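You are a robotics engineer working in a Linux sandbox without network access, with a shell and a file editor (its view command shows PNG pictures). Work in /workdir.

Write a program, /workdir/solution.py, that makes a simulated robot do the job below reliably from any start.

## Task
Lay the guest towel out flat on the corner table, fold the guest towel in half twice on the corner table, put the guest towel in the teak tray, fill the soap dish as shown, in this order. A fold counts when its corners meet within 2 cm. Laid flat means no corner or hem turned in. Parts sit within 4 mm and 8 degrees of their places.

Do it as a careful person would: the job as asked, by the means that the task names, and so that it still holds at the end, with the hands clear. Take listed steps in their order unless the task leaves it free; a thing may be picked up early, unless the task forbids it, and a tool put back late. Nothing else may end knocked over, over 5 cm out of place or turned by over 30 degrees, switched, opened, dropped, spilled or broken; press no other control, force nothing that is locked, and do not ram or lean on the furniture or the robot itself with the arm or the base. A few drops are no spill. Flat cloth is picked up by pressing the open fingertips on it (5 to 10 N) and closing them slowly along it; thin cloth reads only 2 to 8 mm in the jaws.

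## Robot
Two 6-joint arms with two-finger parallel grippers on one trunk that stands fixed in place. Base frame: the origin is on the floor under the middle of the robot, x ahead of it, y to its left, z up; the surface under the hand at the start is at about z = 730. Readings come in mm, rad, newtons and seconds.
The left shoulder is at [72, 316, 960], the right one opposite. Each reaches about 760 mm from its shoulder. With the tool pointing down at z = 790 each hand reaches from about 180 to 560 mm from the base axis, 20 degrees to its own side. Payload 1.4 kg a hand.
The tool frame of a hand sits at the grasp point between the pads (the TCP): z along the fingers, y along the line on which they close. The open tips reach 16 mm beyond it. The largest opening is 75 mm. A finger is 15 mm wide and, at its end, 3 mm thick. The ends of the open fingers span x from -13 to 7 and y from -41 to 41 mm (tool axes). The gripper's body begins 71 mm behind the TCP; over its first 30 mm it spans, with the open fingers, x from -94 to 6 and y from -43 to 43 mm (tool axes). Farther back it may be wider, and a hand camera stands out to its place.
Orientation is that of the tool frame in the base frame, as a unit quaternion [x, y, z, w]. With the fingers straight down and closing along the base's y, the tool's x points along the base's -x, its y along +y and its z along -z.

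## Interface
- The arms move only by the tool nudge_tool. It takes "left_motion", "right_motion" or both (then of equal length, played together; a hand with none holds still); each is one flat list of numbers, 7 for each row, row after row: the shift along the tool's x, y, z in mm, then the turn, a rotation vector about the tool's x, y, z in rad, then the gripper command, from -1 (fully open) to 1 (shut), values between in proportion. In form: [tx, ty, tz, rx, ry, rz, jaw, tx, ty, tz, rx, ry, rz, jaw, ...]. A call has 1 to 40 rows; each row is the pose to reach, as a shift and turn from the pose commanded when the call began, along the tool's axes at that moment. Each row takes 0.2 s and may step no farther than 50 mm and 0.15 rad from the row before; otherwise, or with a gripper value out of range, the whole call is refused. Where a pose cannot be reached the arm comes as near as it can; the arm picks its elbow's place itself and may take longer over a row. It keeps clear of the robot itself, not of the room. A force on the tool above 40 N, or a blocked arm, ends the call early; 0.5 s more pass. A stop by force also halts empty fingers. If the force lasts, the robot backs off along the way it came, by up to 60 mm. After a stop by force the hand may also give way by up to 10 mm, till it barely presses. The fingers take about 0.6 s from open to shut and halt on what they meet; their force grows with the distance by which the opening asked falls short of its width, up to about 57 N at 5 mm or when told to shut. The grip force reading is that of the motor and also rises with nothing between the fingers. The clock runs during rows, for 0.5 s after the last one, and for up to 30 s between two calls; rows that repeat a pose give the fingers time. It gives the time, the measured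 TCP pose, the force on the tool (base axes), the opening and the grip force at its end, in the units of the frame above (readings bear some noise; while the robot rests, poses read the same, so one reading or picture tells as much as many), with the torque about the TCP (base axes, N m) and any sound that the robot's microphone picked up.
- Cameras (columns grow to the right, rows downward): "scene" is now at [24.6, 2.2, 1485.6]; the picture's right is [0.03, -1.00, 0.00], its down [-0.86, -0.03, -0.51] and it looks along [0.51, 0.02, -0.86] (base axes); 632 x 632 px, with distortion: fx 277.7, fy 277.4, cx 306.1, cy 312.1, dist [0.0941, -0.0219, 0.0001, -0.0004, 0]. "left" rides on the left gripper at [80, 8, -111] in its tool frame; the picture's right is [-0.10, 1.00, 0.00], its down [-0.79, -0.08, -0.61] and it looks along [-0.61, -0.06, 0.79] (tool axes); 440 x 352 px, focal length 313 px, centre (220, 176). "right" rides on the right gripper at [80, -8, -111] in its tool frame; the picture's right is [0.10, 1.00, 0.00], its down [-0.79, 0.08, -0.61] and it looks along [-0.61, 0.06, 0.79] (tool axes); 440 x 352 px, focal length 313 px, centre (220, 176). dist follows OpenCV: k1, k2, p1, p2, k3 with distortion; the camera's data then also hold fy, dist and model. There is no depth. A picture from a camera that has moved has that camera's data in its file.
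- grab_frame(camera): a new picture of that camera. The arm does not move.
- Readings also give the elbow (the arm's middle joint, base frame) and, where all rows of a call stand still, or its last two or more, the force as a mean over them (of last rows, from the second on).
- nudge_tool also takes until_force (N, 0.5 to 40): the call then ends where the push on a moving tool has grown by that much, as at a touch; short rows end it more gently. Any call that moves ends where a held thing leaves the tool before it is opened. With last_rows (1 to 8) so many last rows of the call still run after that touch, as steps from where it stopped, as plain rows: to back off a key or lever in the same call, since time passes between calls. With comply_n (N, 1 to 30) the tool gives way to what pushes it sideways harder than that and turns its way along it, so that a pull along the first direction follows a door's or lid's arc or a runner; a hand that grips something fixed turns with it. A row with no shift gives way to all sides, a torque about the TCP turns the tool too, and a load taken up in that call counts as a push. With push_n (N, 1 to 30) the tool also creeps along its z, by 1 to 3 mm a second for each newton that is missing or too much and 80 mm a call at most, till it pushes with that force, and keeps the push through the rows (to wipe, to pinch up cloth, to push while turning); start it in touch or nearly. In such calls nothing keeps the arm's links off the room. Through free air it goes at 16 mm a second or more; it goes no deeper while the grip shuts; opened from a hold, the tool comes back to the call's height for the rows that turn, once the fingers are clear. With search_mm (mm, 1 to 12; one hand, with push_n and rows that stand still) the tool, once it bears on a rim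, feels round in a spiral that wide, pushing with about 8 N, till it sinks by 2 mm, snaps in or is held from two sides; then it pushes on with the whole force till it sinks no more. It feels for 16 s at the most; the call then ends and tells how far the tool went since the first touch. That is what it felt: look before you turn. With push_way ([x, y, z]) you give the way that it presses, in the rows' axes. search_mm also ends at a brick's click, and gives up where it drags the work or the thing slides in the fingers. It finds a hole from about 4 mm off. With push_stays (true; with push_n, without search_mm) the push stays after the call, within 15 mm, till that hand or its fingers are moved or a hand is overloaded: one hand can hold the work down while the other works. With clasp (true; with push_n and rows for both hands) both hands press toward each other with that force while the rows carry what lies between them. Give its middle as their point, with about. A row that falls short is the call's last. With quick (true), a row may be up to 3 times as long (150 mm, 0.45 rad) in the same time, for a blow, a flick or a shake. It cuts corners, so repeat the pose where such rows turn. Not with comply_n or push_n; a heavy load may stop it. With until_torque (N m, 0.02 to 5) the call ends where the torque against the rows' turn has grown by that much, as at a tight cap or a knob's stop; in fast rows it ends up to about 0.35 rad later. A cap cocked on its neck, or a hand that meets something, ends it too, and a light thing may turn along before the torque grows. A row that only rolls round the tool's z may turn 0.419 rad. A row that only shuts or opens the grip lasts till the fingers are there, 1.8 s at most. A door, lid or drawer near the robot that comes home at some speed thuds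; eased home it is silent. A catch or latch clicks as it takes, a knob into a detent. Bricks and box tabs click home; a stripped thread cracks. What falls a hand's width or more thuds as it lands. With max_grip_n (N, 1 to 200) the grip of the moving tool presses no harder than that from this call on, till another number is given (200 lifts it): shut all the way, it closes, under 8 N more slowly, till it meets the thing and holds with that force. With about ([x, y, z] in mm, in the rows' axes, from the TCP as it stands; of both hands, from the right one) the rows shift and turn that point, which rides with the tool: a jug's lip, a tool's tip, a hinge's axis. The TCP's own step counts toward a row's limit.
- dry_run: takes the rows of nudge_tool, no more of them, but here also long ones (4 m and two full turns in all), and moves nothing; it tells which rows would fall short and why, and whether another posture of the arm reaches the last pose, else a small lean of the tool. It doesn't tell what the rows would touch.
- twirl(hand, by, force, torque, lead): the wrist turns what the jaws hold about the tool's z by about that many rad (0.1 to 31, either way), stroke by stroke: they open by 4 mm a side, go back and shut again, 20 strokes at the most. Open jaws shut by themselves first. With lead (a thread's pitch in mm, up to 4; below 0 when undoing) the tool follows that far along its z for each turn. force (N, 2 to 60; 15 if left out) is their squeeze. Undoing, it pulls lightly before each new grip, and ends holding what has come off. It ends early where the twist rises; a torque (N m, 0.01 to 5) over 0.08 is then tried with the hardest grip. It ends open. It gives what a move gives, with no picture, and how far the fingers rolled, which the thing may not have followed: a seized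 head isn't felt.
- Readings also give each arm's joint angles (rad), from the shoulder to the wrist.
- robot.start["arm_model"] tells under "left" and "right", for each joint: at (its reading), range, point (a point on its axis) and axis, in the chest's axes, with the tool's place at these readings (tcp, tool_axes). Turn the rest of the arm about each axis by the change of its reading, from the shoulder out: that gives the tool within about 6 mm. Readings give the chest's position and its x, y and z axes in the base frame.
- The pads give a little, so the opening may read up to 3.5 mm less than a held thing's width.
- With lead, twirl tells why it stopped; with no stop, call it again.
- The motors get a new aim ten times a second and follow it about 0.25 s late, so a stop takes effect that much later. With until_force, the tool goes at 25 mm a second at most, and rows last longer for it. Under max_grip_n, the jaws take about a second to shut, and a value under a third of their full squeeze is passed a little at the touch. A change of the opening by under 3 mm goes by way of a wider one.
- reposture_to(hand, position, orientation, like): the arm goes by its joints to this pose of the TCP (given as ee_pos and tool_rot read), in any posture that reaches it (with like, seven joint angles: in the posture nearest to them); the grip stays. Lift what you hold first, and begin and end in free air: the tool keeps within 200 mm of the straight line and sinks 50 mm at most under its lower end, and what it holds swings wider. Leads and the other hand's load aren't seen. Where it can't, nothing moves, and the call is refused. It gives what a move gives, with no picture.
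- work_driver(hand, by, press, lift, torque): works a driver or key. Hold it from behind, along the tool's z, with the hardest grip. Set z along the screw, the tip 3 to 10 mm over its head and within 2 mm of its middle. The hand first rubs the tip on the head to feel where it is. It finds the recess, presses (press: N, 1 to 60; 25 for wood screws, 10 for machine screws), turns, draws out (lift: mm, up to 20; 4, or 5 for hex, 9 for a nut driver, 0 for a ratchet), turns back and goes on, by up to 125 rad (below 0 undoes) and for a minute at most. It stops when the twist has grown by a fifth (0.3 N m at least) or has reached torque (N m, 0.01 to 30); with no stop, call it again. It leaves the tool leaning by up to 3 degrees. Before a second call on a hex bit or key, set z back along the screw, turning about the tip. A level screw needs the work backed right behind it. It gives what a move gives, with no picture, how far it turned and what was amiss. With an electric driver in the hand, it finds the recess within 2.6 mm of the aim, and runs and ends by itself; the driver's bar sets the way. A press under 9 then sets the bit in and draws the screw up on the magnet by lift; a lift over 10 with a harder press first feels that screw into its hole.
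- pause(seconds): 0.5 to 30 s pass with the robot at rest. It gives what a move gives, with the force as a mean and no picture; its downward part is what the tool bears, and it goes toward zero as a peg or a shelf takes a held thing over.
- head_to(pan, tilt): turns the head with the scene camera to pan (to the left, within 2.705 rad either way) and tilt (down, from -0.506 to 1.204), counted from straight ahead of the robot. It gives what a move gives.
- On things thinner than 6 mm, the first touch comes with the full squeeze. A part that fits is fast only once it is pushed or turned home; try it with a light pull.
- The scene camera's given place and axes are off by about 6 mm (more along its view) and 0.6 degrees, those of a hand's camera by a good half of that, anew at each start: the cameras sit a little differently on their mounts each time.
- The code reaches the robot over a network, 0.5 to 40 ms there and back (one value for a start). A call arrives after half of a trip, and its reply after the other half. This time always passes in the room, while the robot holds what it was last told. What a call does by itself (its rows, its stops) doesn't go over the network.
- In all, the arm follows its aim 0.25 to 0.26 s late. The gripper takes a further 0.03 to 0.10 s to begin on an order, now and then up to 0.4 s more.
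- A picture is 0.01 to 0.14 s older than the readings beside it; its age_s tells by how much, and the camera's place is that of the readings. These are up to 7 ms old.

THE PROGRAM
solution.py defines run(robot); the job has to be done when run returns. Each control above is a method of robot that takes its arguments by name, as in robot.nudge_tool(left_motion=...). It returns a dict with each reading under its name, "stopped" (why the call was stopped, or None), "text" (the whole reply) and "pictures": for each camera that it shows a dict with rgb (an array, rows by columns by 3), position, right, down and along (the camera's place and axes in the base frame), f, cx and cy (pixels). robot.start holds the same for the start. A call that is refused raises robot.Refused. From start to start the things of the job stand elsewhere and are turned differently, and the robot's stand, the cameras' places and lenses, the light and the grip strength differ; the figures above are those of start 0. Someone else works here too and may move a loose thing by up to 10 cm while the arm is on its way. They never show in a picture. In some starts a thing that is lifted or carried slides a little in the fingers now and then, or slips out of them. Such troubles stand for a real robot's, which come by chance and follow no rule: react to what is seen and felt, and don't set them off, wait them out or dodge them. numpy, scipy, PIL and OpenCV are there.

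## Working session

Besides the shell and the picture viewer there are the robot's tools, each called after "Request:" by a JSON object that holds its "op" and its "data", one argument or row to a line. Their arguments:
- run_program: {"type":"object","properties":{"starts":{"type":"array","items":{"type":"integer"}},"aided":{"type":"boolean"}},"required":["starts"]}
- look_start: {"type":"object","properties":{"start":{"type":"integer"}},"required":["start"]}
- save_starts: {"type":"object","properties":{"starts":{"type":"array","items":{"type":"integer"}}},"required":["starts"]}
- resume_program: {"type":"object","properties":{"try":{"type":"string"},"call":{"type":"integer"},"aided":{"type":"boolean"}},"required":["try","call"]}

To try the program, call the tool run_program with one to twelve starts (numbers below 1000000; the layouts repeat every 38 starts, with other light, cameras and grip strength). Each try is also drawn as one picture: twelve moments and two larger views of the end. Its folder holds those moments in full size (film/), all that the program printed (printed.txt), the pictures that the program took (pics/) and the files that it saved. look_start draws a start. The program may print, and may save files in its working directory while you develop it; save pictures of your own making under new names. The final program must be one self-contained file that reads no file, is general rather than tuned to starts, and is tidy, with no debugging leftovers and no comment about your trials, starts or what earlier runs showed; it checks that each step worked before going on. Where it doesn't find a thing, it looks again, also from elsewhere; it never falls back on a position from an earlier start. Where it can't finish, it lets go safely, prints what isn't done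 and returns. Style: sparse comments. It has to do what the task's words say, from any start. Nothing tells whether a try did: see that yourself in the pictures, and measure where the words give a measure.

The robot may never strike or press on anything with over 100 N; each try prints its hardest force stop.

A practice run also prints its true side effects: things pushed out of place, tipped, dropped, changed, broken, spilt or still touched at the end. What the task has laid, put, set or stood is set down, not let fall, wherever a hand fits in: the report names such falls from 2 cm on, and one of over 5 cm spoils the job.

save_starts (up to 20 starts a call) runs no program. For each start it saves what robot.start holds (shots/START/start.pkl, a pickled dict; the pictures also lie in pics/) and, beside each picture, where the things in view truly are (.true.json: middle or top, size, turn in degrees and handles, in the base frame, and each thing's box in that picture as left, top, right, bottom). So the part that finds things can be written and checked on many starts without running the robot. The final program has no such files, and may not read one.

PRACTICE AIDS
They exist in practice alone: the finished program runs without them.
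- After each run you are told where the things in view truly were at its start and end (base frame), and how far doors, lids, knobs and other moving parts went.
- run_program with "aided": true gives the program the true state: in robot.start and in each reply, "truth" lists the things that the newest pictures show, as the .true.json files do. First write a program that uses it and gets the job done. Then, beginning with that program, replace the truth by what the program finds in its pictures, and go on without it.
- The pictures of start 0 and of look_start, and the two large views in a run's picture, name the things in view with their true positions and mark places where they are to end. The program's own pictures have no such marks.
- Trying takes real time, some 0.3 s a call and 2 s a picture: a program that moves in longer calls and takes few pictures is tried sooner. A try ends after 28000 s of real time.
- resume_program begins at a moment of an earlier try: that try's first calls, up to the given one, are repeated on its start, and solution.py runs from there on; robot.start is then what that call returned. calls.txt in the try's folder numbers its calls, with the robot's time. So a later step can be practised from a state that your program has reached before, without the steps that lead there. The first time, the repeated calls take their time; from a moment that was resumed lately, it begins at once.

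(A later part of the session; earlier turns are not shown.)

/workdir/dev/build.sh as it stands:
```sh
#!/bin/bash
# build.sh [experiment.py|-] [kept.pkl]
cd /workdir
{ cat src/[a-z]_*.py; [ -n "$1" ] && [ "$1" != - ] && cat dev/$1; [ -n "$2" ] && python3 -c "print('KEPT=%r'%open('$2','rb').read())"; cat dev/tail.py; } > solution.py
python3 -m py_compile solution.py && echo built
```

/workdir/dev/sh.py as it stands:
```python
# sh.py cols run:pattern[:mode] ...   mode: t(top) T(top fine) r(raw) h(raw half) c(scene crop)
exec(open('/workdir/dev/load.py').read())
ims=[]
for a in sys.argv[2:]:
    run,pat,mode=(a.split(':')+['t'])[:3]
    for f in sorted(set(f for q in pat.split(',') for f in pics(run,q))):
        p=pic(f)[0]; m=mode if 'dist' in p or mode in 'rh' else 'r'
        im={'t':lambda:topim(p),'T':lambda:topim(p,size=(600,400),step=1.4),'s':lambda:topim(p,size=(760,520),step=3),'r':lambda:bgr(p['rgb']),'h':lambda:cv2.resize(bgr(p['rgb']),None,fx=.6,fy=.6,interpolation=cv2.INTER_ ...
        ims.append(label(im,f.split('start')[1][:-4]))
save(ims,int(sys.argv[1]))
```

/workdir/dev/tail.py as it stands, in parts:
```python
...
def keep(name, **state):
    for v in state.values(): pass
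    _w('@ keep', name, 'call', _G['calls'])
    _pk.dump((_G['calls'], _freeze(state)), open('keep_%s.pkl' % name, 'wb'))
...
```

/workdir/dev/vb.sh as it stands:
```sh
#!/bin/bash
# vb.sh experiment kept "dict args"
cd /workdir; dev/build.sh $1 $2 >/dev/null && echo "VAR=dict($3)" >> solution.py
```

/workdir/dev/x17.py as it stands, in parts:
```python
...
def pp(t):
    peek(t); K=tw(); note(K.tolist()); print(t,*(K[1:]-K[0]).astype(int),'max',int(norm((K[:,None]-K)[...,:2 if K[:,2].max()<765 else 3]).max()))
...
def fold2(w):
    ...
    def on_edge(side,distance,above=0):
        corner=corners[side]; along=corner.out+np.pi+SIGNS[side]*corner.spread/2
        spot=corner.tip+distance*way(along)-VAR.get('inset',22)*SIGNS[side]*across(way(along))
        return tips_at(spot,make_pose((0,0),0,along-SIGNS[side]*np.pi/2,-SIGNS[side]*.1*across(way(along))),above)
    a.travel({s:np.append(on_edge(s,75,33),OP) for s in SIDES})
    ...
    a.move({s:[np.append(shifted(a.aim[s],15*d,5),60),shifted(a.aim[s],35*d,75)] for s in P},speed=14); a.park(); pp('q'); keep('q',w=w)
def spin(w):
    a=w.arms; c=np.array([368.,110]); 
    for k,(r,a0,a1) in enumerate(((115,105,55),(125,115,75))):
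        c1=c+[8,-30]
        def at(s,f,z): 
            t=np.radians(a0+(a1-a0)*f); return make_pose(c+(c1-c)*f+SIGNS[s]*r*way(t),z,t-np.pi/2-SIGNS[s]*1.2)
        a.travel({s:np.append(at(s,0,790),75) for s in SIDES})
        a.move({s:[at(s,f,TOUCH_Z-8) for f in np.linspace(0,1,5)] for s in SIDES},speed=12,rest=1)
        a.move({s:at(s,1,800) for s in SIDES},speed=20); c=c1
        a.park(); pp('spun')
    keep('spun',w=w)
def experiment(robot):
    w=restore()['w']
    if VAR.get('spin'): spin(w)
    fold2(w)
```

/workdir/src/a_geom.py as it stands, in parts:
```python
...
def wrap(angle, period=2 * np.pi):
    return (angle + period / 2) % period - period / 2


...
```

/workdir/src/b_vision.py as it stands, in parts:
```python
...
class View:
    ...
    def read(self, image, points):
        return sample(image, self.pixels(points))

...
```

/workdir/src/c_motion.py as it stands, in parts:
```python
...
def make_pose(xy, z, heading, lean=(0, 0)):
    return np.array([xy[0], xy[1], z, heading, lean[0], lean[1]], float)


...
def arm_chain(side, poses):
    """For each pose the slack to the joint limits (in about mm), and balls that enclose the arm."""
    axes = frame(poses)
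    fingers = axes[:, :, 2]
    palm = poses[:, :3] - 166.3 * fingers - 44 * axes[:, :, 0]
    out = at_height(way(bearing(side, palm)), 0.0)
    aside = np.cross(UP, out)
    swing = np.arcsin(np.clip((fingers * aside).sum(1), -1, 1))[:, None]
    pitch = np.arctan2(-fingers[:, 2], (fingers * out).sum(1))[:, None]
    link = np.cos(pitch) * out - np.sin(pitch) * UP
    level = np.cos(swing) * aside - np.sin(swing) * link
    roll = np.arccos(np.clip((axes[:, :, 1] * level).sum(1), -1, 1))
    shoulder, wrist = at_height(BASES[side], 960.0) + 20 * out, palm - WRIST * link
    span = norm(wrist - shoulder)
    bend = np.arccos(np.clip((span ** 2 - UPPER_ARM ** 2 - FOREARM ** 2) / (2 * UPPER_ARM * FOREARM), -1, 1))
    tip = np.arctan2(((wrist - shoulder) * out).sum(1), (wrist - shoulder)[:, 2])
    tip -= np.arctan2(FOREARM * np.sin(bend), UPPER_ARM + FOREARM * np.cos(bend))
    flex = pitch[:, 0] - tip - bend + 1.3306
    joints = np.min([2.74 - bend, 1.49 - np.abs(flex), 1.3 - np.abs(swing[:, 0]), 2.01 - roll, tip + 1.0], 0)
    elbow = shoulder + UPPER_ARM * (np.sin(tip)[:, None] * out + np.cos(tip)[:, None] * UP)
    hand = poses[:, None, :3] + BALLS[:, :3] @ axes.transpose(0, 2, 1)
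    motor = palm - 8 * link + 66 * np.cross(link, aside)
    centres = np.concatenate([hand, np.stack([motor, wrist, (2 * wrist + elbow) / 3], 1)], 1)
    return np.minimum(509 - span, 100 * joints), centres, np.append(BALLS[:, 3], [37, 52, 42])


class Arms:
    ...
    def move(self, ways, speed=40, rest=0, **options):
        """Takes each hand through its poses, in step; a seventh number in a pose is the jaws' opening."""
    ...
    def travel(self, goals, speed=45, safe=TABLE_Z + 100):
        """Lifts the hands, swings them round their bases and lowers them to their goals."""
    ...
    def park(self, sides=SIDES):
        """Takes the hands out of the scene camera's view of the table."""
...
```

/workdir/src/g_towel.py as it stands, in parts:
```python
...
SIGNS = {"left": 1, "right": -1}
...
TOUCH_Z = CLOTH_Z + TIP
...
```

Request:
{"op": "resume_program", "data": {
  "try": "040_start17",
  "call": 93,
  "aided": true
}}

```text
start 17: the program ran to its end; ended at 214 s after 24 calls; force stops 0; side effects: none; picture: runs/043_start17/film.png
truly, at the start (base frame, mm): guest towel middle [376.0, 196.0, 753.0], its own corners [[378.0, 302.0, 733.0], [349.0, 139.0, 733.0], [409.0, 27.0, 733.0], [420.0, 320.0, 733.0]], 23% lying open; corner table top [495.0, 80.0, 730.0], turned -90.0 degrees; vanity tray top [439.0, -254.0, 736.0], turned -74.0 degrees; soap drainer middle [289.0, 532.0, 741.0], turned 136.0 degrees; soap bar middle [341.0, 408.0, 740.0], turned -4.0 degrees; dish lid middle [541.0, 511.0, 756.0], turned -94.0 degrees; soap dish middle [432.0, 470.0, 738.0], turned -90.0 degrees; teak tray middle [439.0, -254.0, 744.0], turned -74.0 degrees
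truly, at the end (base frame, mm): guest towel middle [379.0, 95.0, 736.0], its own corners [[375.0, -92.0, 733.0], [401.0, -90.0, 745.0], [570.0, 149.0, 733.0], [550.0, 148.0, 733.0]], 52% lying open; corner table top [495.0, 80.0, 730.0], turned -90.0 degrees; vanity tray top [439.0, -362.0, 736.0], turned -91.0 degrees; soap drainer middle [289.0, 532.0, 741.0], turned 136.0 degrees; dish lid middle [541.0, 511.0, 756.0], turned -94.0 degrees; soap dish middle [432.0, 470.0, 738.0], turned -90.0 degrees; leaflet middle [692.0, 410.0, 863.0], turned -90.0 degrees; teak tray middle [439.0, -362.0, 744.0], turned -91.0 degrees
spun [20 18 15] [ 20 309   0] [  4 296   0] max 309
spun [26  2 12] [195 241   0] [175 240   0] max 310
n.py", line 1110, in fold2
    w.press(P,1.5); w.gather(SIDES); print([a.gap(s) for s in SIDES]); peek('held',SIDES)
                    ~~~~~~~~^^^^^^^
  File "solution.py", line 934, in gather
    self.check_hold(sides)
    ~~~~~~~~~~~~~~~^^^^^^^
  File "solution.py", line 951, in check_hold
    raise Trouble("the towel is not in the fingers")
<run_path>.Trouble: the towel is not in the fingers

calls 117 sim 213.5 real 69
```

```bash
cd /workdir; grep -E '!!|near|keep' runs/043*/log.txt | cut -c1-250|head -12;  python3 dev/sh.py 4 043:spun,s_q:t 043:held:h 043:l_up:h
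```

```text
94 t176  l n20 [337.7 224.1 834.7] [-53  -4   1] F [-1  0  1] g 72.6 r n20 [398.6  -4.7 837.2] [82  1  0] F [-6 -6  0] g 74.0 !! None ['right hand out of reach, approached as far as the arm can: row 19 (row 19: the arm would meet the other arm; short
95 t176  l n22 [339.9 221.7 822.9] [-54  -3   1] F [0 1 1] g 72.6 r n22 [398.8  -4.2 836.7] [83  1  0] F [-1 -2  0] g 74.0 !! None ['right hand out of reach, approached as far as the arm can: row 1 (row 1: the arm would meet the other arm; short by 1
96 t177  l n8 [340.2 220.7 821.1] [-55  -4   1] F [-3  1  0] g 72.6 r n8 [388.1  -6.5 828.8] [77  0  0] F [6 6 0] g 74.0 !! None ['left hand out of reach, approached as far as the arm can: row 1 (row 1: the arm would meet the other arm; short by 12.0
@ keep spun call 105
107 t206  l n40 [429.1 326.7 954.2] [169  45  77] F [-1  1  2] g 72.6 r n40 [351.7 -95.2 955.1] [35 30  3] F [-1 -2  0] g 74.0 !! None ['left hand out of reach, approached as far as the arm can: row 24 (row 24: joint 6 at its end (1 is at the shoulde
# near [(array([364.7, 253.7]), array([88.9, 94.6]), np.float64(0.0)), (array([186.7,  -3.1]), array([-182.2,   94.6]), np.float64(0.0))]
110 t207  l n23 [431.  325.5 952. ] [170  40  80] F [-1  0  3] g 72.6 r n23 [351.1 -94.7 951.2] [35 30  3] F [1 1 2] g 74.0 !! None ['left hand out of reach, approached as far as the arm can: row 1 (row 1: joint 5, 6 at its end (1 is at the shoulder)
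111 t208  l n7 [436.  320.4 941.7] [169  46  76] F [ 1 -1  3] g 72.6 r n7 [345.  -97.6 944. ] [36 28  3] F [1 1 0] g 74.0 !! None ['left hand out of reach, approached as far as the arm can: row 2 (row 2: joint 4, 6 at its end (1 is at the shoulder); 
112 t209  l n5 [436.4 322.3 944.4] [170  42  78] F [-2  1 -1] g 72.6 r n5 [342.5 -97.6 942.5] [37 27  3] F [2 2 1] g 74.0 !! None ['left hand out of reach, approached as far as the arm can: row 1 (row 1: joint 6 at its end (1 is at the shoulder); sho
113 t211  l n20 [436.7 321.4 928.8] [167  45  76] F [-1 -2  3] g 72.6 r n20 [343.3 -97.4 931.3] [37 28  3] F [0 0 2] g 74.0 !! None ['left hand out of reach, approached as far as the arm can: row 1 (row 1: joint 4, 6 at its end (1 is at the shoulder)
116 t212  l n10 [437.8 321.9 932.2] [167  47  75] F [-1 -1 -1] g 42.7 r n10 [343.2 -96.3 930.5] [37 27  3] F [0 0 0] g 43.2 !! None ['left hand out of reach, approached as far as the arm can: row 3 (row 3: joint 4, 6 at its end (1 is at the shoulder)
```

View /workdir/v/s.png

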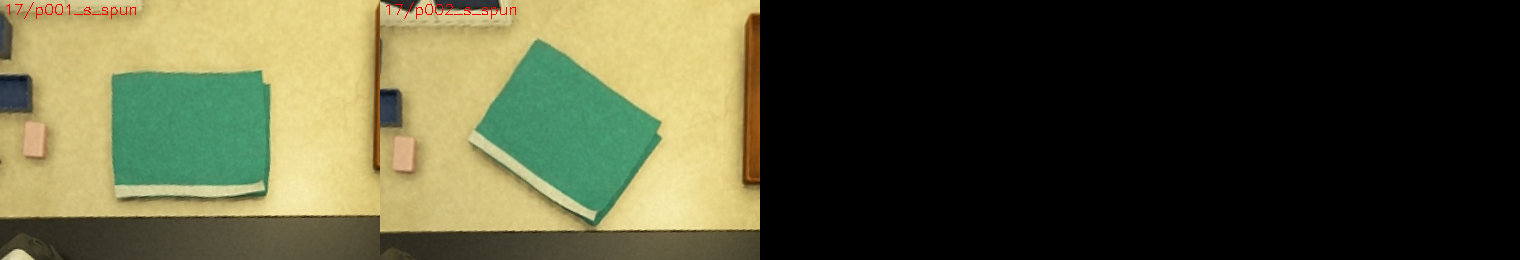

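```bash
cd /workdir/dev; sed -i 's/\[37, 52, 42\]/[42, 52, 42]/' ../src/c_motion.py; python3 - <<'E'
s=open('x17.py').read()
i=s.index('def spin'); j=s.index('def experiment')
s=s[:i]+'''def spin(w):
    a=w.arms; c=np.array([368.,110]); c1=c+[10,-80]; s='left'
    def at(f,z): return make_pose(c+(c1-c)*f,z,.3-1.65*f)
    a.travel({s:np.append(at(0,790),75)})
    a.move({s:[at(f,TOUCH_Z-8) for f in np.linspace(0,1,25)]},speed=12,rest=1)
    a.move({s:at(1,800)},speed=20); a.park(); pp('spun'); keep('spun',w=w)
'''+s[j:]
s=s.replace("along-SIGNS[side]*np.pi/2,-SIGNS[side]*.1*across","wrap(along)-SIGNS[side]*np.pi/2,-SIGNS[side]*.17*across")
open('x17.py','w').write(s)
E
./vb.sh x17.py runs/040_start17/keep_half.pkl "spin=1"
```

```text
(no output)
```

Request:
{"op": "resume_program", "data": {
  "try": "040_start17",
  "call": 93,
  "aided": true
}}

```text
start 17: the program ran to its end; ended at 202 s after 16 calls; force stops 0; side effects: guest towel is still touched; picture: runs/044_start17/film.png
truly, at the start (base frame, mm): guest towel middle [376.0, 196.0, 753.0], its own corners [[378.0, 302.0, 733.0], [349.0, 139.0, 733.0], [409.0, 27.0, 733.0], [420.0, 320.0, 733.0]], 23% lying open; corner table top [495.0, 80.0, 730.0], turned -90.0 degrees; vanity tray top [439.0, -254.0, 736.0], turned -74.0 degrees; soap drainer middle [289.0, 532.0, 741.0], turned 136.0 degrees; soap bar middle [341.0, 408.0, 740.0], turned -4.0 degrees; dish lid middle [541.0, 511.0, 756.0], turned -94.0 degrees; soap dish middle [432.0, 470.0, 738.0], turned -90.0 degrees; teak tray middle [439.0, -254.0, 744.0], turned -74.0 degrees
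truly, at the end (base frame, mm): guest towel middle [389.0, 45.0, 747.0], its own corners [[346.0, -94.0, 733.0], [408.0, -66.0, 742.0], [528.0, -57.0, 733.0], [529.0, -35.0, 733.0]], 42% lying open; corner table top [495.0, 80.0, 730.0], turned -90.0 degrees; soap bar middle [341.0, 408.0, 740.0], turned -4.0 degrees; teak tray middle [439.0, -362.0, 744.0], turned -91.0 degrees; soap dish middle [432.0, 470.0, 738.0], turned -90.0 degrees; leaflet middle [692.0, 410.0, 863.0], turned -90.0 degrees
spun [ 24 -10  15] [276  67   0] [259  78   0] max 284
n.py", line 1110, in fold2
    w.press(P,1.5); w.gather(SIDES); print([a.gap(s) for s in SIDES]); peek('held',SIDES)
                    ~~~~~~~~^^^^^^^
  File "solution.py", line 934, in gather
    self.check_hold(sides)
    ~~~~~~~~~~~~~~~^^^^^^^
  File "solution.py", line 951, in check_hold
    raise Trouble("the towel is not in the fingers")
<run_path>.Trouble: the towel is not in the fingers

calls 109 sim 202.4 real 87
```

```bash
cd /workdir; grep -E '!!|near|keep' runs/044*/log.txt | cut -c1-250|head -7;  python3 dev/sh.py 4 044:spun,s_q:t 044:held:h 044:l_up:h
```

```text
@ keep spun call 98
# near [(array([207.2,  89.9]), array([156.7,  93.4]), np.float64(0.5)), (array([ 285.3, -114.1]), array([-107.6,   91.1]), np.float64(0.45))]
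105 t198  l n4 [352.6 132.  760.9] [-67   1  -8] F [0 0 0] g 74.5 r n4 [409.3 -30.7 761.4] [117  -5   8] F [0 1 0] g 74.0 !! stopped in row 1 (left hand): the arm was blocked (arm near the other arm); the commanded pose is now the measured one ['righ
```

View /workdir/v/s.png

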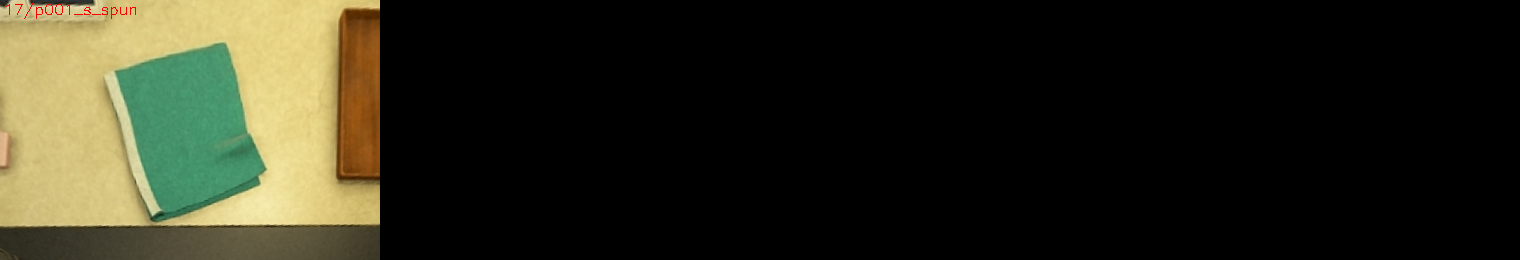

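```bash
cd /workdir; ls; wc -l src/*.py dev/*.py; cat src/a_geom.py src/c_motion.py
```

```text
__pycache__
dev
pics
runs
shots
solution.py
src
start0
v
   149 src/a_geom.py
   194 src/b_vision.py
   205 src/c_motion.py
    71 src/d_clothvision.py
   118 src/d_partvision.py
   127 src/e_bench.py
   205 src/g_towel.py
   130 dev/base0.py
    26 dev/col.py
    24 dev/e1.py
    27 dev/e2.py
     6 dev/e3.py
     9 dev/e4.py
    11 dev/e5.py
    10 dev/e6.py
    26 dev/e7.py
    31 dev/feas.py
    72 dev/fit0.py
    17 dev/kin0.py
     9 dev/lamp.py
    18 dev/lay.py
    28 dev/load.py
     9 dev/mont.py
     7 dev/pairs.py
    10 dev/sh.py
    15 dev/show.py
    16 dev/t_corner.py
    25 dev/t_guard.py
    25 dev/t_pair.py
    27 dev/t_pair2.py
    19 dev/t_pair3.py
    21 dev/t_part.py
    10 dev/t_site.py
    21 dev/t_survey.py
    69 dev/tail.py
    13 dev/tops.py
     5 dev/x1.py
    23 dev/x10.py
    40 dev/x11.py
    49 dev/x12.py
    76 dev/x13.py
    56 dev/x14.py
    25 dev/x15.py
    60 dev/x16.py
    57 dev/x17.py
    19 dev/x2.py
    14 dev/x3.py
    18 dev/x4.py
     9 dev/x5.py
    49 dev/x6.py
    12 dev/x7.py
    26 dev/x8.py
    39 dev/x9.py
    23 dev/z.py
  2400 total
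"""Lays out a guest towel, folds it twice, puts it in the tray and fills the soap dish.

Lengths are in mm, angles in rad. A pose is (x, y, z, heading, lean_x, lean_y): the hand
camera looks along the heading, and the lean is the way the fingers point off the vertical.
"""
import cv2
import numpy as np
from scipy import ndimage
from scipy.optimize import least_squares
from scipy.spatial.transform import Rotation

TABLE_Z = 730.0
TABLE_SIZE = (590.0, 1130.0)
TOWEL_LENGTH, TOWEL_WIDTH = 500.0, 300.0
SIZES = {"tray": (320.0, 220.0, 28.0), "dish": (107.0, 67.0, 17.0), "lid": (107.0, 67.0, 29.0),
         "drainer": (96.0, 56.0, 22.0), "bar": (68.0, 40.0, 21.0)}
COLOURS = {"tray": "wood", "dish": "blue", "lid": "blue", "drainer": "wood", "bar": "pink"}
KNOB_HEIGHT = 45.0
CARD_WIDTH, CARD_HEIGHT, CARD_SLOPE = 420.0, 265.0, 0.362

SIDES = ("left", "right")
BASES = {"left": np.array([60.0, 300.0]), "right": np.array([60.0, -300.0])}
PLATE_FRONT, PLATE_SIDE, PLATE_Z = 168.0, 440.0, 866.0
TIP = 16.0
OPEN, SHUT = 75.0, 0.0
UP = np.array([0.0, 0.0, 1.0])
DOWN = np.diag([-1.0, 1.0, -1.0])


class Trouble(Exception):
    """A step did not work out."""


# ---------------------------------------------------------------- geometry

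def norm(v):
    return np.linalg.norm(v, axis=-1)


def unit(v):
    return v / np.maximum(norm(v), 1e-9)[..., None]


def way(angle):
    return np.stack([np.cos(angle), np.sin(angle)], -1)


def angle_of(v):
    return np.arctan2(v[..., 1], v[..., 0])


def across(v):
    return np.stack([-v[..., 1], v[..., 0]], -1)


def wrap(angle, period=2 * np.pi):
    return (angle + period / 2) % period - period / 2


def at_height(xy, z):
    xy = np.asarray(xy, float)
    return np.concatenate([xy, np.broadcast_to(z, xy.shape[:-1])[..., None]], -1)


def rot(vector):
    return Rotation.from_rotvec(vector).as_matrix()


def rot_z(angle):
    return rot(np.multiply.outer(angle, UP))


def rot_vector(matrix):
    return Rotation.from_matrix(matrix).as_rotvec()


def product(*axes):
    return np.stack(np.meshgrid(*axes, indexing="ij"), -1).reshape(-1, len(axes))


def climb(score, start, steps, halvings=3):
    """Maximises score by moving one coordinate at a time."""
    best, top = np.array(start, float), score(np.array(start, float))
    for scale in 0.5 ** np.arange(halvings + 1):
        for _ in range(12):
            trials = best + scale * np.vstack([np.diag(steps), -np.diag(steps)])
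            values = [score(trial) for trial in trials]
            if max(values) <= top:
                break
            best, top = trials[np.argmax(values)], max(values)
    return best, top


class Rect:
    """A rectangle on the table; size[0] runs along yaw."""

    def __init__(self, centre, yaw, size):
        self.centre, self.yaw = np.array(centre[:2], float), float(yaw)
        self.size = np.array(size[:2], float)
        self.axes = np.array([way(self.yaw), across(way(self.yaw))])

    def world(self, local):
        return self.centre + np.asarray(local, float) @ self.axes

    def local(self, xy):
        return (np.asarray(xy, float) - self.centre) @ self.axes.T

    def corners(self):
        return self.world(np.array([[1, 1], [1, -1], [-1, -1], [-1, 1]]) * self.size / 2)

    def outline(self, count=8):
        corners = self.corners()
        return np.linspace(corners, np.roll(corners, -1, 0), count, endpoint=False, axis=1).reshape(-1, 2)

    def grown(self, margin):
        return Rect(self.centre, self.yaw, self.size + 2 * np.asarray(margin))

    def distance(self, xy):
        return box_distance(self.local(xy), self.size / 2)

    def gap(self, other):
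        return min(self.distance(other.outline()).min(), other.distance(self.outline()).min())


def box_distance(local, half):
    excess = np.abs(local) - half
    return norm(np.maximum(excess, 0)) + np.minimum(excess.max(-1), 0)


class Grid:
    """Cells over a Rect: columns along its first axis, rows along its second."""

    def __init__(self, rect, step):
        self.rect, self.step = rect, step
        columns, rows = (rect.size / step).astype(int)
        self.shape = rows, columns
        self.points = self.xy(np.dstack(np.meshgrid(np.arange(columns), np.arange(rows))))

    def xy(self, cells):
        return self.rect.world(np.asarray(cells) * self.step - self.rect.size / 2)

    def cells(self, xy):
        return (self.rect.local(xy) + self.rect.size / 2) / self.step

    def peak(self, image):
        _, value, _, cell = cv2.minMaxLoc(image)
        return value, self.xy(cell)


# ---------------------------------------------------------------- arms

FINGER_BALLS = [(-3, y, 0, 14) for y in (-28, 28)] + [(-12, y, -45, 25) for y in (-42, 42)]
BODY_BALLS = [(-15, -42, -88, 28), (-15, 42, -88, 28), (-72, -18, -90, 28), (-72, 18, -90, 28),
              (-44, 0, -125, 32), (-44, 0, -166, 34), (82, 0, -113, 22)]
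BALLS = np.array(FINGER_BALLS + BODY_BALLS, float)
UPPER_ARM, FOREARM, WRIST = 264.0, 252.24, 74.0
LEANS = np.array(sorted(product(*[np.arange(-1.2, 1.21, 0.05)] * 2), key=norm))


def frame(pose):
    pose = np.asarray(pose, float)
    return rot(at_height(-across(pose[..., 4:6]), 0.0)) @ rot_z(pose[..., 3]) @ DOWN


def bearing(side, point):
    return angle_of(np.asarray(point, float)[..., :2] - BASES[side])


def make_pose(xy, z, heading, lean=(0, 0)):
    return np.array([xy[0], xy[1], z, heading, lean[0], lean[1]], float)


def shifted(pose, xy=(0, 0), z=0):
    return pose[:6] + make_pose(xy, z, 0)


def pose_of(side, position, axes):
    lean = unit(axes[:2, 2]) * np.arccos(np.clip(-axes[2, 2], -1, 1))
    level = frame(make_pose((0, 0), 0, 0, lean)).T @ axes
    out = bearing(side, position)
    return make_pose(position, position[2], out + wrap(-angle_of(level[:, 0]) - out), lean)


def arm_chain(side, poses):
    """For each pose the slack to the joint limits (in about mm), and balls that enclose the arm."""
    axes = frame(poses)
    fingers = axes[:, :, 2]
    palm = poses[:, :3] - 166.3 * fingers - 44 * axes[:, :, 0]
    out = at_height(way(bearing(side, palm)), 0.0)
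    aside = np.cross(UP, out)
    swing = np.arcsin(np.clip((fingers * aside).sum(1), -1, 1))[:, None]
    pitch = np.arctan2(-fingers[:, 2], (fingers * out).sum(1))[:, None]
    link = np.cos(pitch) * out - np.sin(pitch) * UP
    level = np.cos(swing) * aside - np.sin(swing) * link
    roll = np.arccos(np.clip((axes[:, :, 1] * level).sum(1), -1, 1))
    shoulder, wrist = at_height(BASES[side], 960.0) + 20 * out, palm - WRIST * link
    span = norm(wrist - shoulder)
    bend = np.arccos(np.clip((span ** 2 - UPPER_ARM ** 2 - FOREARM ** 2) / (2 * UPPER_ARM * FOREARM), -1, 1))
    tip = np.arctan2(((wrist - shoulder) * out).sum(1), (wrist - shoulder)[:, 2])
    tip -= np.arctan2(FOREARM * np.sin(bend), UPPER_ARM + FOREARM * np.cos(bend))
    flex = pitch[:, 0] - tip - bend + 1.3306
    joints = np.min([2.74 - bend, 1.49 - np.abs(flex), 1.3 - np.abs(swing[:, 0]), 2.01 - roll, tip + 1.0], 0)
    elbow = shoulder + UPPER_ARM * (np.sin(tip)[:, None] * out + np.cos(tip)[:, None] * UP)
    hand = poses[:, None, :3] + BALLS[:, :3] @ axes.transpose(0, 2, 1)
    motor = palm - 8 * link + 66 * np.cross(link, aside)
    centres = np.concatenate([hand, np.stack([motor, wrist, (2 * wrist + elbow) / 3], 1)], 1)
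    return np.minimum(509 - span, 100 * joints), centres, np.append(BALLS[:, 3], [42, 52, 42])


class Arms:
    """Moves the hands through poses in the base frame, clear of the known obstacles."""

    def __init__(self, robot):
        self.robot, self.reading = robot, robot.start
        self.obstacles = [(Rect((PLATE_FRONT - 130, 0), 0, (260, 2 * PLATE_SIDE)), 0, PLATE_Z)]
        self.swing = {"left": 0.6, "right": 0.0}
        self.tilt = {side: np.zeros(2) for side in SIDES}
        self.aim = {side: np.append(self.pose(side), OPEN) for side in SIDES}
        self.adrift = set(SIDES)

    def pose(self, side):
        axes = Rotation.from_quat(self.reading[side + "_tool_rot"]).as_matrix()
        pose = pose_of(side, self.reading[side + "_ee_pos"], axes)
        return 2 * pose - self.as_read(side, pose)

    def as_read(self, side, poses):
        """The poses less the tilt (outward, sideways) that the hand has beyond its readings."""
        poses = np.array(poses, float)
        out = way(bearing(side, poses))
        poses[..., 4:6] -= out * self.tilt[side][0] + across(out) * self.tilt[side][1]
        return poses

    def add_tilt(self, side, tilt):
        told = self.as_read(side, self.aim[side])
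        self.tilt[side] += tilt
        self.aim[side] += told - self.as_read(side, self.aim[side])

    def gap(self, side):
        return self.reading[side + "_finger_gap"]

    def slack(self, side, poses):
        """How far each pose stays from joint limits and obstacles; negative if it will not do."""
        slack, centres, radii = arm_chain(side, np.atleast_2d(self.as_read(side, poses)))
        above = (centres[..., 2] - radii)[:, len(FINGER_BALLS):].min(1) - TABLE_Z
        slack = np.minimum(slack, above - 12)
        for rect, low, high in self.obstacles:
            local = at_height(rect.local(centres[..., :2]), centres[..., 2] - (low + high) / 2)
            gaps = box_distance(local, np.append(rect.size, high - low) / 2) - radii
            slack = np.minimum(slack, gaps.min(1) - 8)
        return slack

    def eased(self, side, pose):
        """The pose with as little extra lean as makes it possible."""
        for leans in (LEANS[:1], LEANS[:150], LEANS):
            trials = np.tile(pose, (len(leans), 1))
            trials[:, 4:6] += leans
            slack = np.minimum(self.slack(side, trials), 0)
            if slack.max() == 0:
                break
        return trials[slack.argmax()]

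    def stance(self, side, point, headings, costs=0, cant=0.1):
        """The best pose at a point for one of the headings, with the fingertips nearly level, and its cost."""
        headings = np.atleast_1d(headings)
        out = bearing(side, point)
        index, ahead, aside = product(range(len(headings)), np.arange(-0.6, 0.66, 0.04), np.linspace(-cant, cant, 9)).T
        index = index.astype(int)
        heading = out + wrap(headings[index] - out)
        lean = way(heading) * ahead[:, None] + across(way(heading)) * aside[:, None]
        poses = np.column_stack([np.tile(point, (len(index), 1)), heading, lean])
        cost = np.broadcast_to(costs, headings.shape)[index] + np.abs(ahead) + 0.4 * np.abs(aside) / max(cant, 0.1)
        cost += 0.03 * np.abs(heading - out) + np.where(self.slack(side, poses) < 3, np.inf, 0)
        return poses[cost.argmin()], cost.min()

    def move(self, ways, speed=40, rest=0, **options):
        """Takes each hand through its poses, in step; a seventh number in a pose is the jaws' opening."""
        paths = {side: [self.aim[side]] for side in ways}
        for goals in zip(*[np.atleast_2d(poses) if isinstance(poses, np.ndarray) else poses for poses in ways.values()]):
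            legs = [(paths[side][-1], self.eased(side, np.append(goal, paths[side][-1][6])[:7]))
                    for side, goal in zip(ways, goals)]
            count = max(self._rows_for(start, end, speed) for start, end in legs)
            for side, (start, end) in zip(ways, legs):
                paths[side] += [self.eased(side, pose) for pose in np.linspace(start, end, count + 1)[1:]]
        paths = np.stack([paths[side] for side in ways], 1)
        rows = []
        for start, end in zip(paths, paths[1:]):
            count = max(self._rows_for(*leg, 49, 0.148) for leg in zip(start, end))
            rows += list(np.linspace(start, end, count + 1)[1:])
        rows += rows[-1:] * rest
        return all(self._send(list(ways), np.array(rows[k:k + 40]), options) for k in range(0, len(rows), 40))

    @staticmethod
    def _rows_for(start, end, speed, turn=0.12):
        step = end - start
        return int(np.ceil(max(norm(step[:3]) / speed, abs(step[6]) / speed, 1,
                               8 * norm(rot_vector(frame(start + step / 8) @ frame(start).T)) / turn,
                               8 * norm(rot_vector(frame(end - step / 8) @ frame(end).T)) / turn)))

    def _send(self, sides, rows, options):
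        motions = {}
        for side, path in zip(sides, rows.transpose(1, 0, 2)):
            axes, path = frame(self.as_read(side, self.aim[side])), self.as_read(side, path)
            steps = [(path[:, :3] - self.aim[side][:3]) @ axes, rot_vector(axes.T @ frame(path)),
                     np.clip(1 - 2 * path[:, 6:] / OPEN, -1, 1)]
            motions[side + "_motion"] = np.hstack(steps).ravel().tolist()
        self.reading = self.robot.nudge_tool(**motions, **options)
        done = not self.reading["stopped"] and "short" not in self.reading["text"]
        for side, goal in zip(sides, rows[-1]):
            self.aim[side] = goal if done else np.append(self.pose(side), goal[6])
        if not done:
            self.adrift.update(sides)
        return done

    def grip(self, sides, opening, speed=25, **options):
        return self.move({side: np.append(self.aim[side][:6], opening) for side in sides}, speed, **options)

    def travel(self, goals, speed=45, safe=TABLE_Z + 100):
        """Lifts the hands, swings them round their bases and lowers them to their goals."""
        ways = {}
        for side, goal in goals.items():
            ends = np.array([self.aim[side], np.append(goal, self.aim[side][6])[:7]])
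            ends[:, 2] = np.maximum(ends[:, 2], safe)
            poses = np.linspace(*ends, 4)
            radii, angles = np.linspace(*norm(ends[:, :2] - BASES[side]), 4), np.linspace(*bearing(side, ends), 4)
            poses[:, :2] = BASES[side] + radii[:, None] * way(angles)
            ways[side] = list(poses) + [goal]
        return self.move(ways, speed)

    def settle(self, goals, tolerance=1.0, rounds=3):
        """Corrects the aim until the hands are read at their goals."""
        for _ in range(rounds):
            misses = {side: goal[:6] - self.pose(side) for side, goal in goals.items()}
            if max(max(norm(miss[:3]), 60 * norm(miss[3:])) for miss in misses.values()) < tolerance:
                break
            limit = np.repeat([15, 0.08], 3)
            self.move({side: self.aim[side][:6] + np.clip(miss, -limit, limit) for side, miss in misses.items()})

    def park(self, sides=SIDES):
        """Takes the hands out of the scene camera's view of the table."""
        goals = {}
        for side in sides:
            out = self.swing[side]
            goal = make_pose(BASES[side] + 330 * way(out), 1210, out, 1.5 * way(out))
            if norm(goal - self.aim[side][:6]) > 1:
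                goals[side] = goal
        if goals:
            self.travel(goals)
        for side in self.adrift & set(goals):
            turn = Rotation.from_matrix(frame(self.as_read(side, goals[side]))).as_quat()
            self.reading = self.robot.reposture_to(hand=side, position=goals[side][:3].tolist(), orientation=turn.tolist())
            self.aim[side] = np.append(goals[side], self.aim[side][6])
            self.adrift.remove(side)
```

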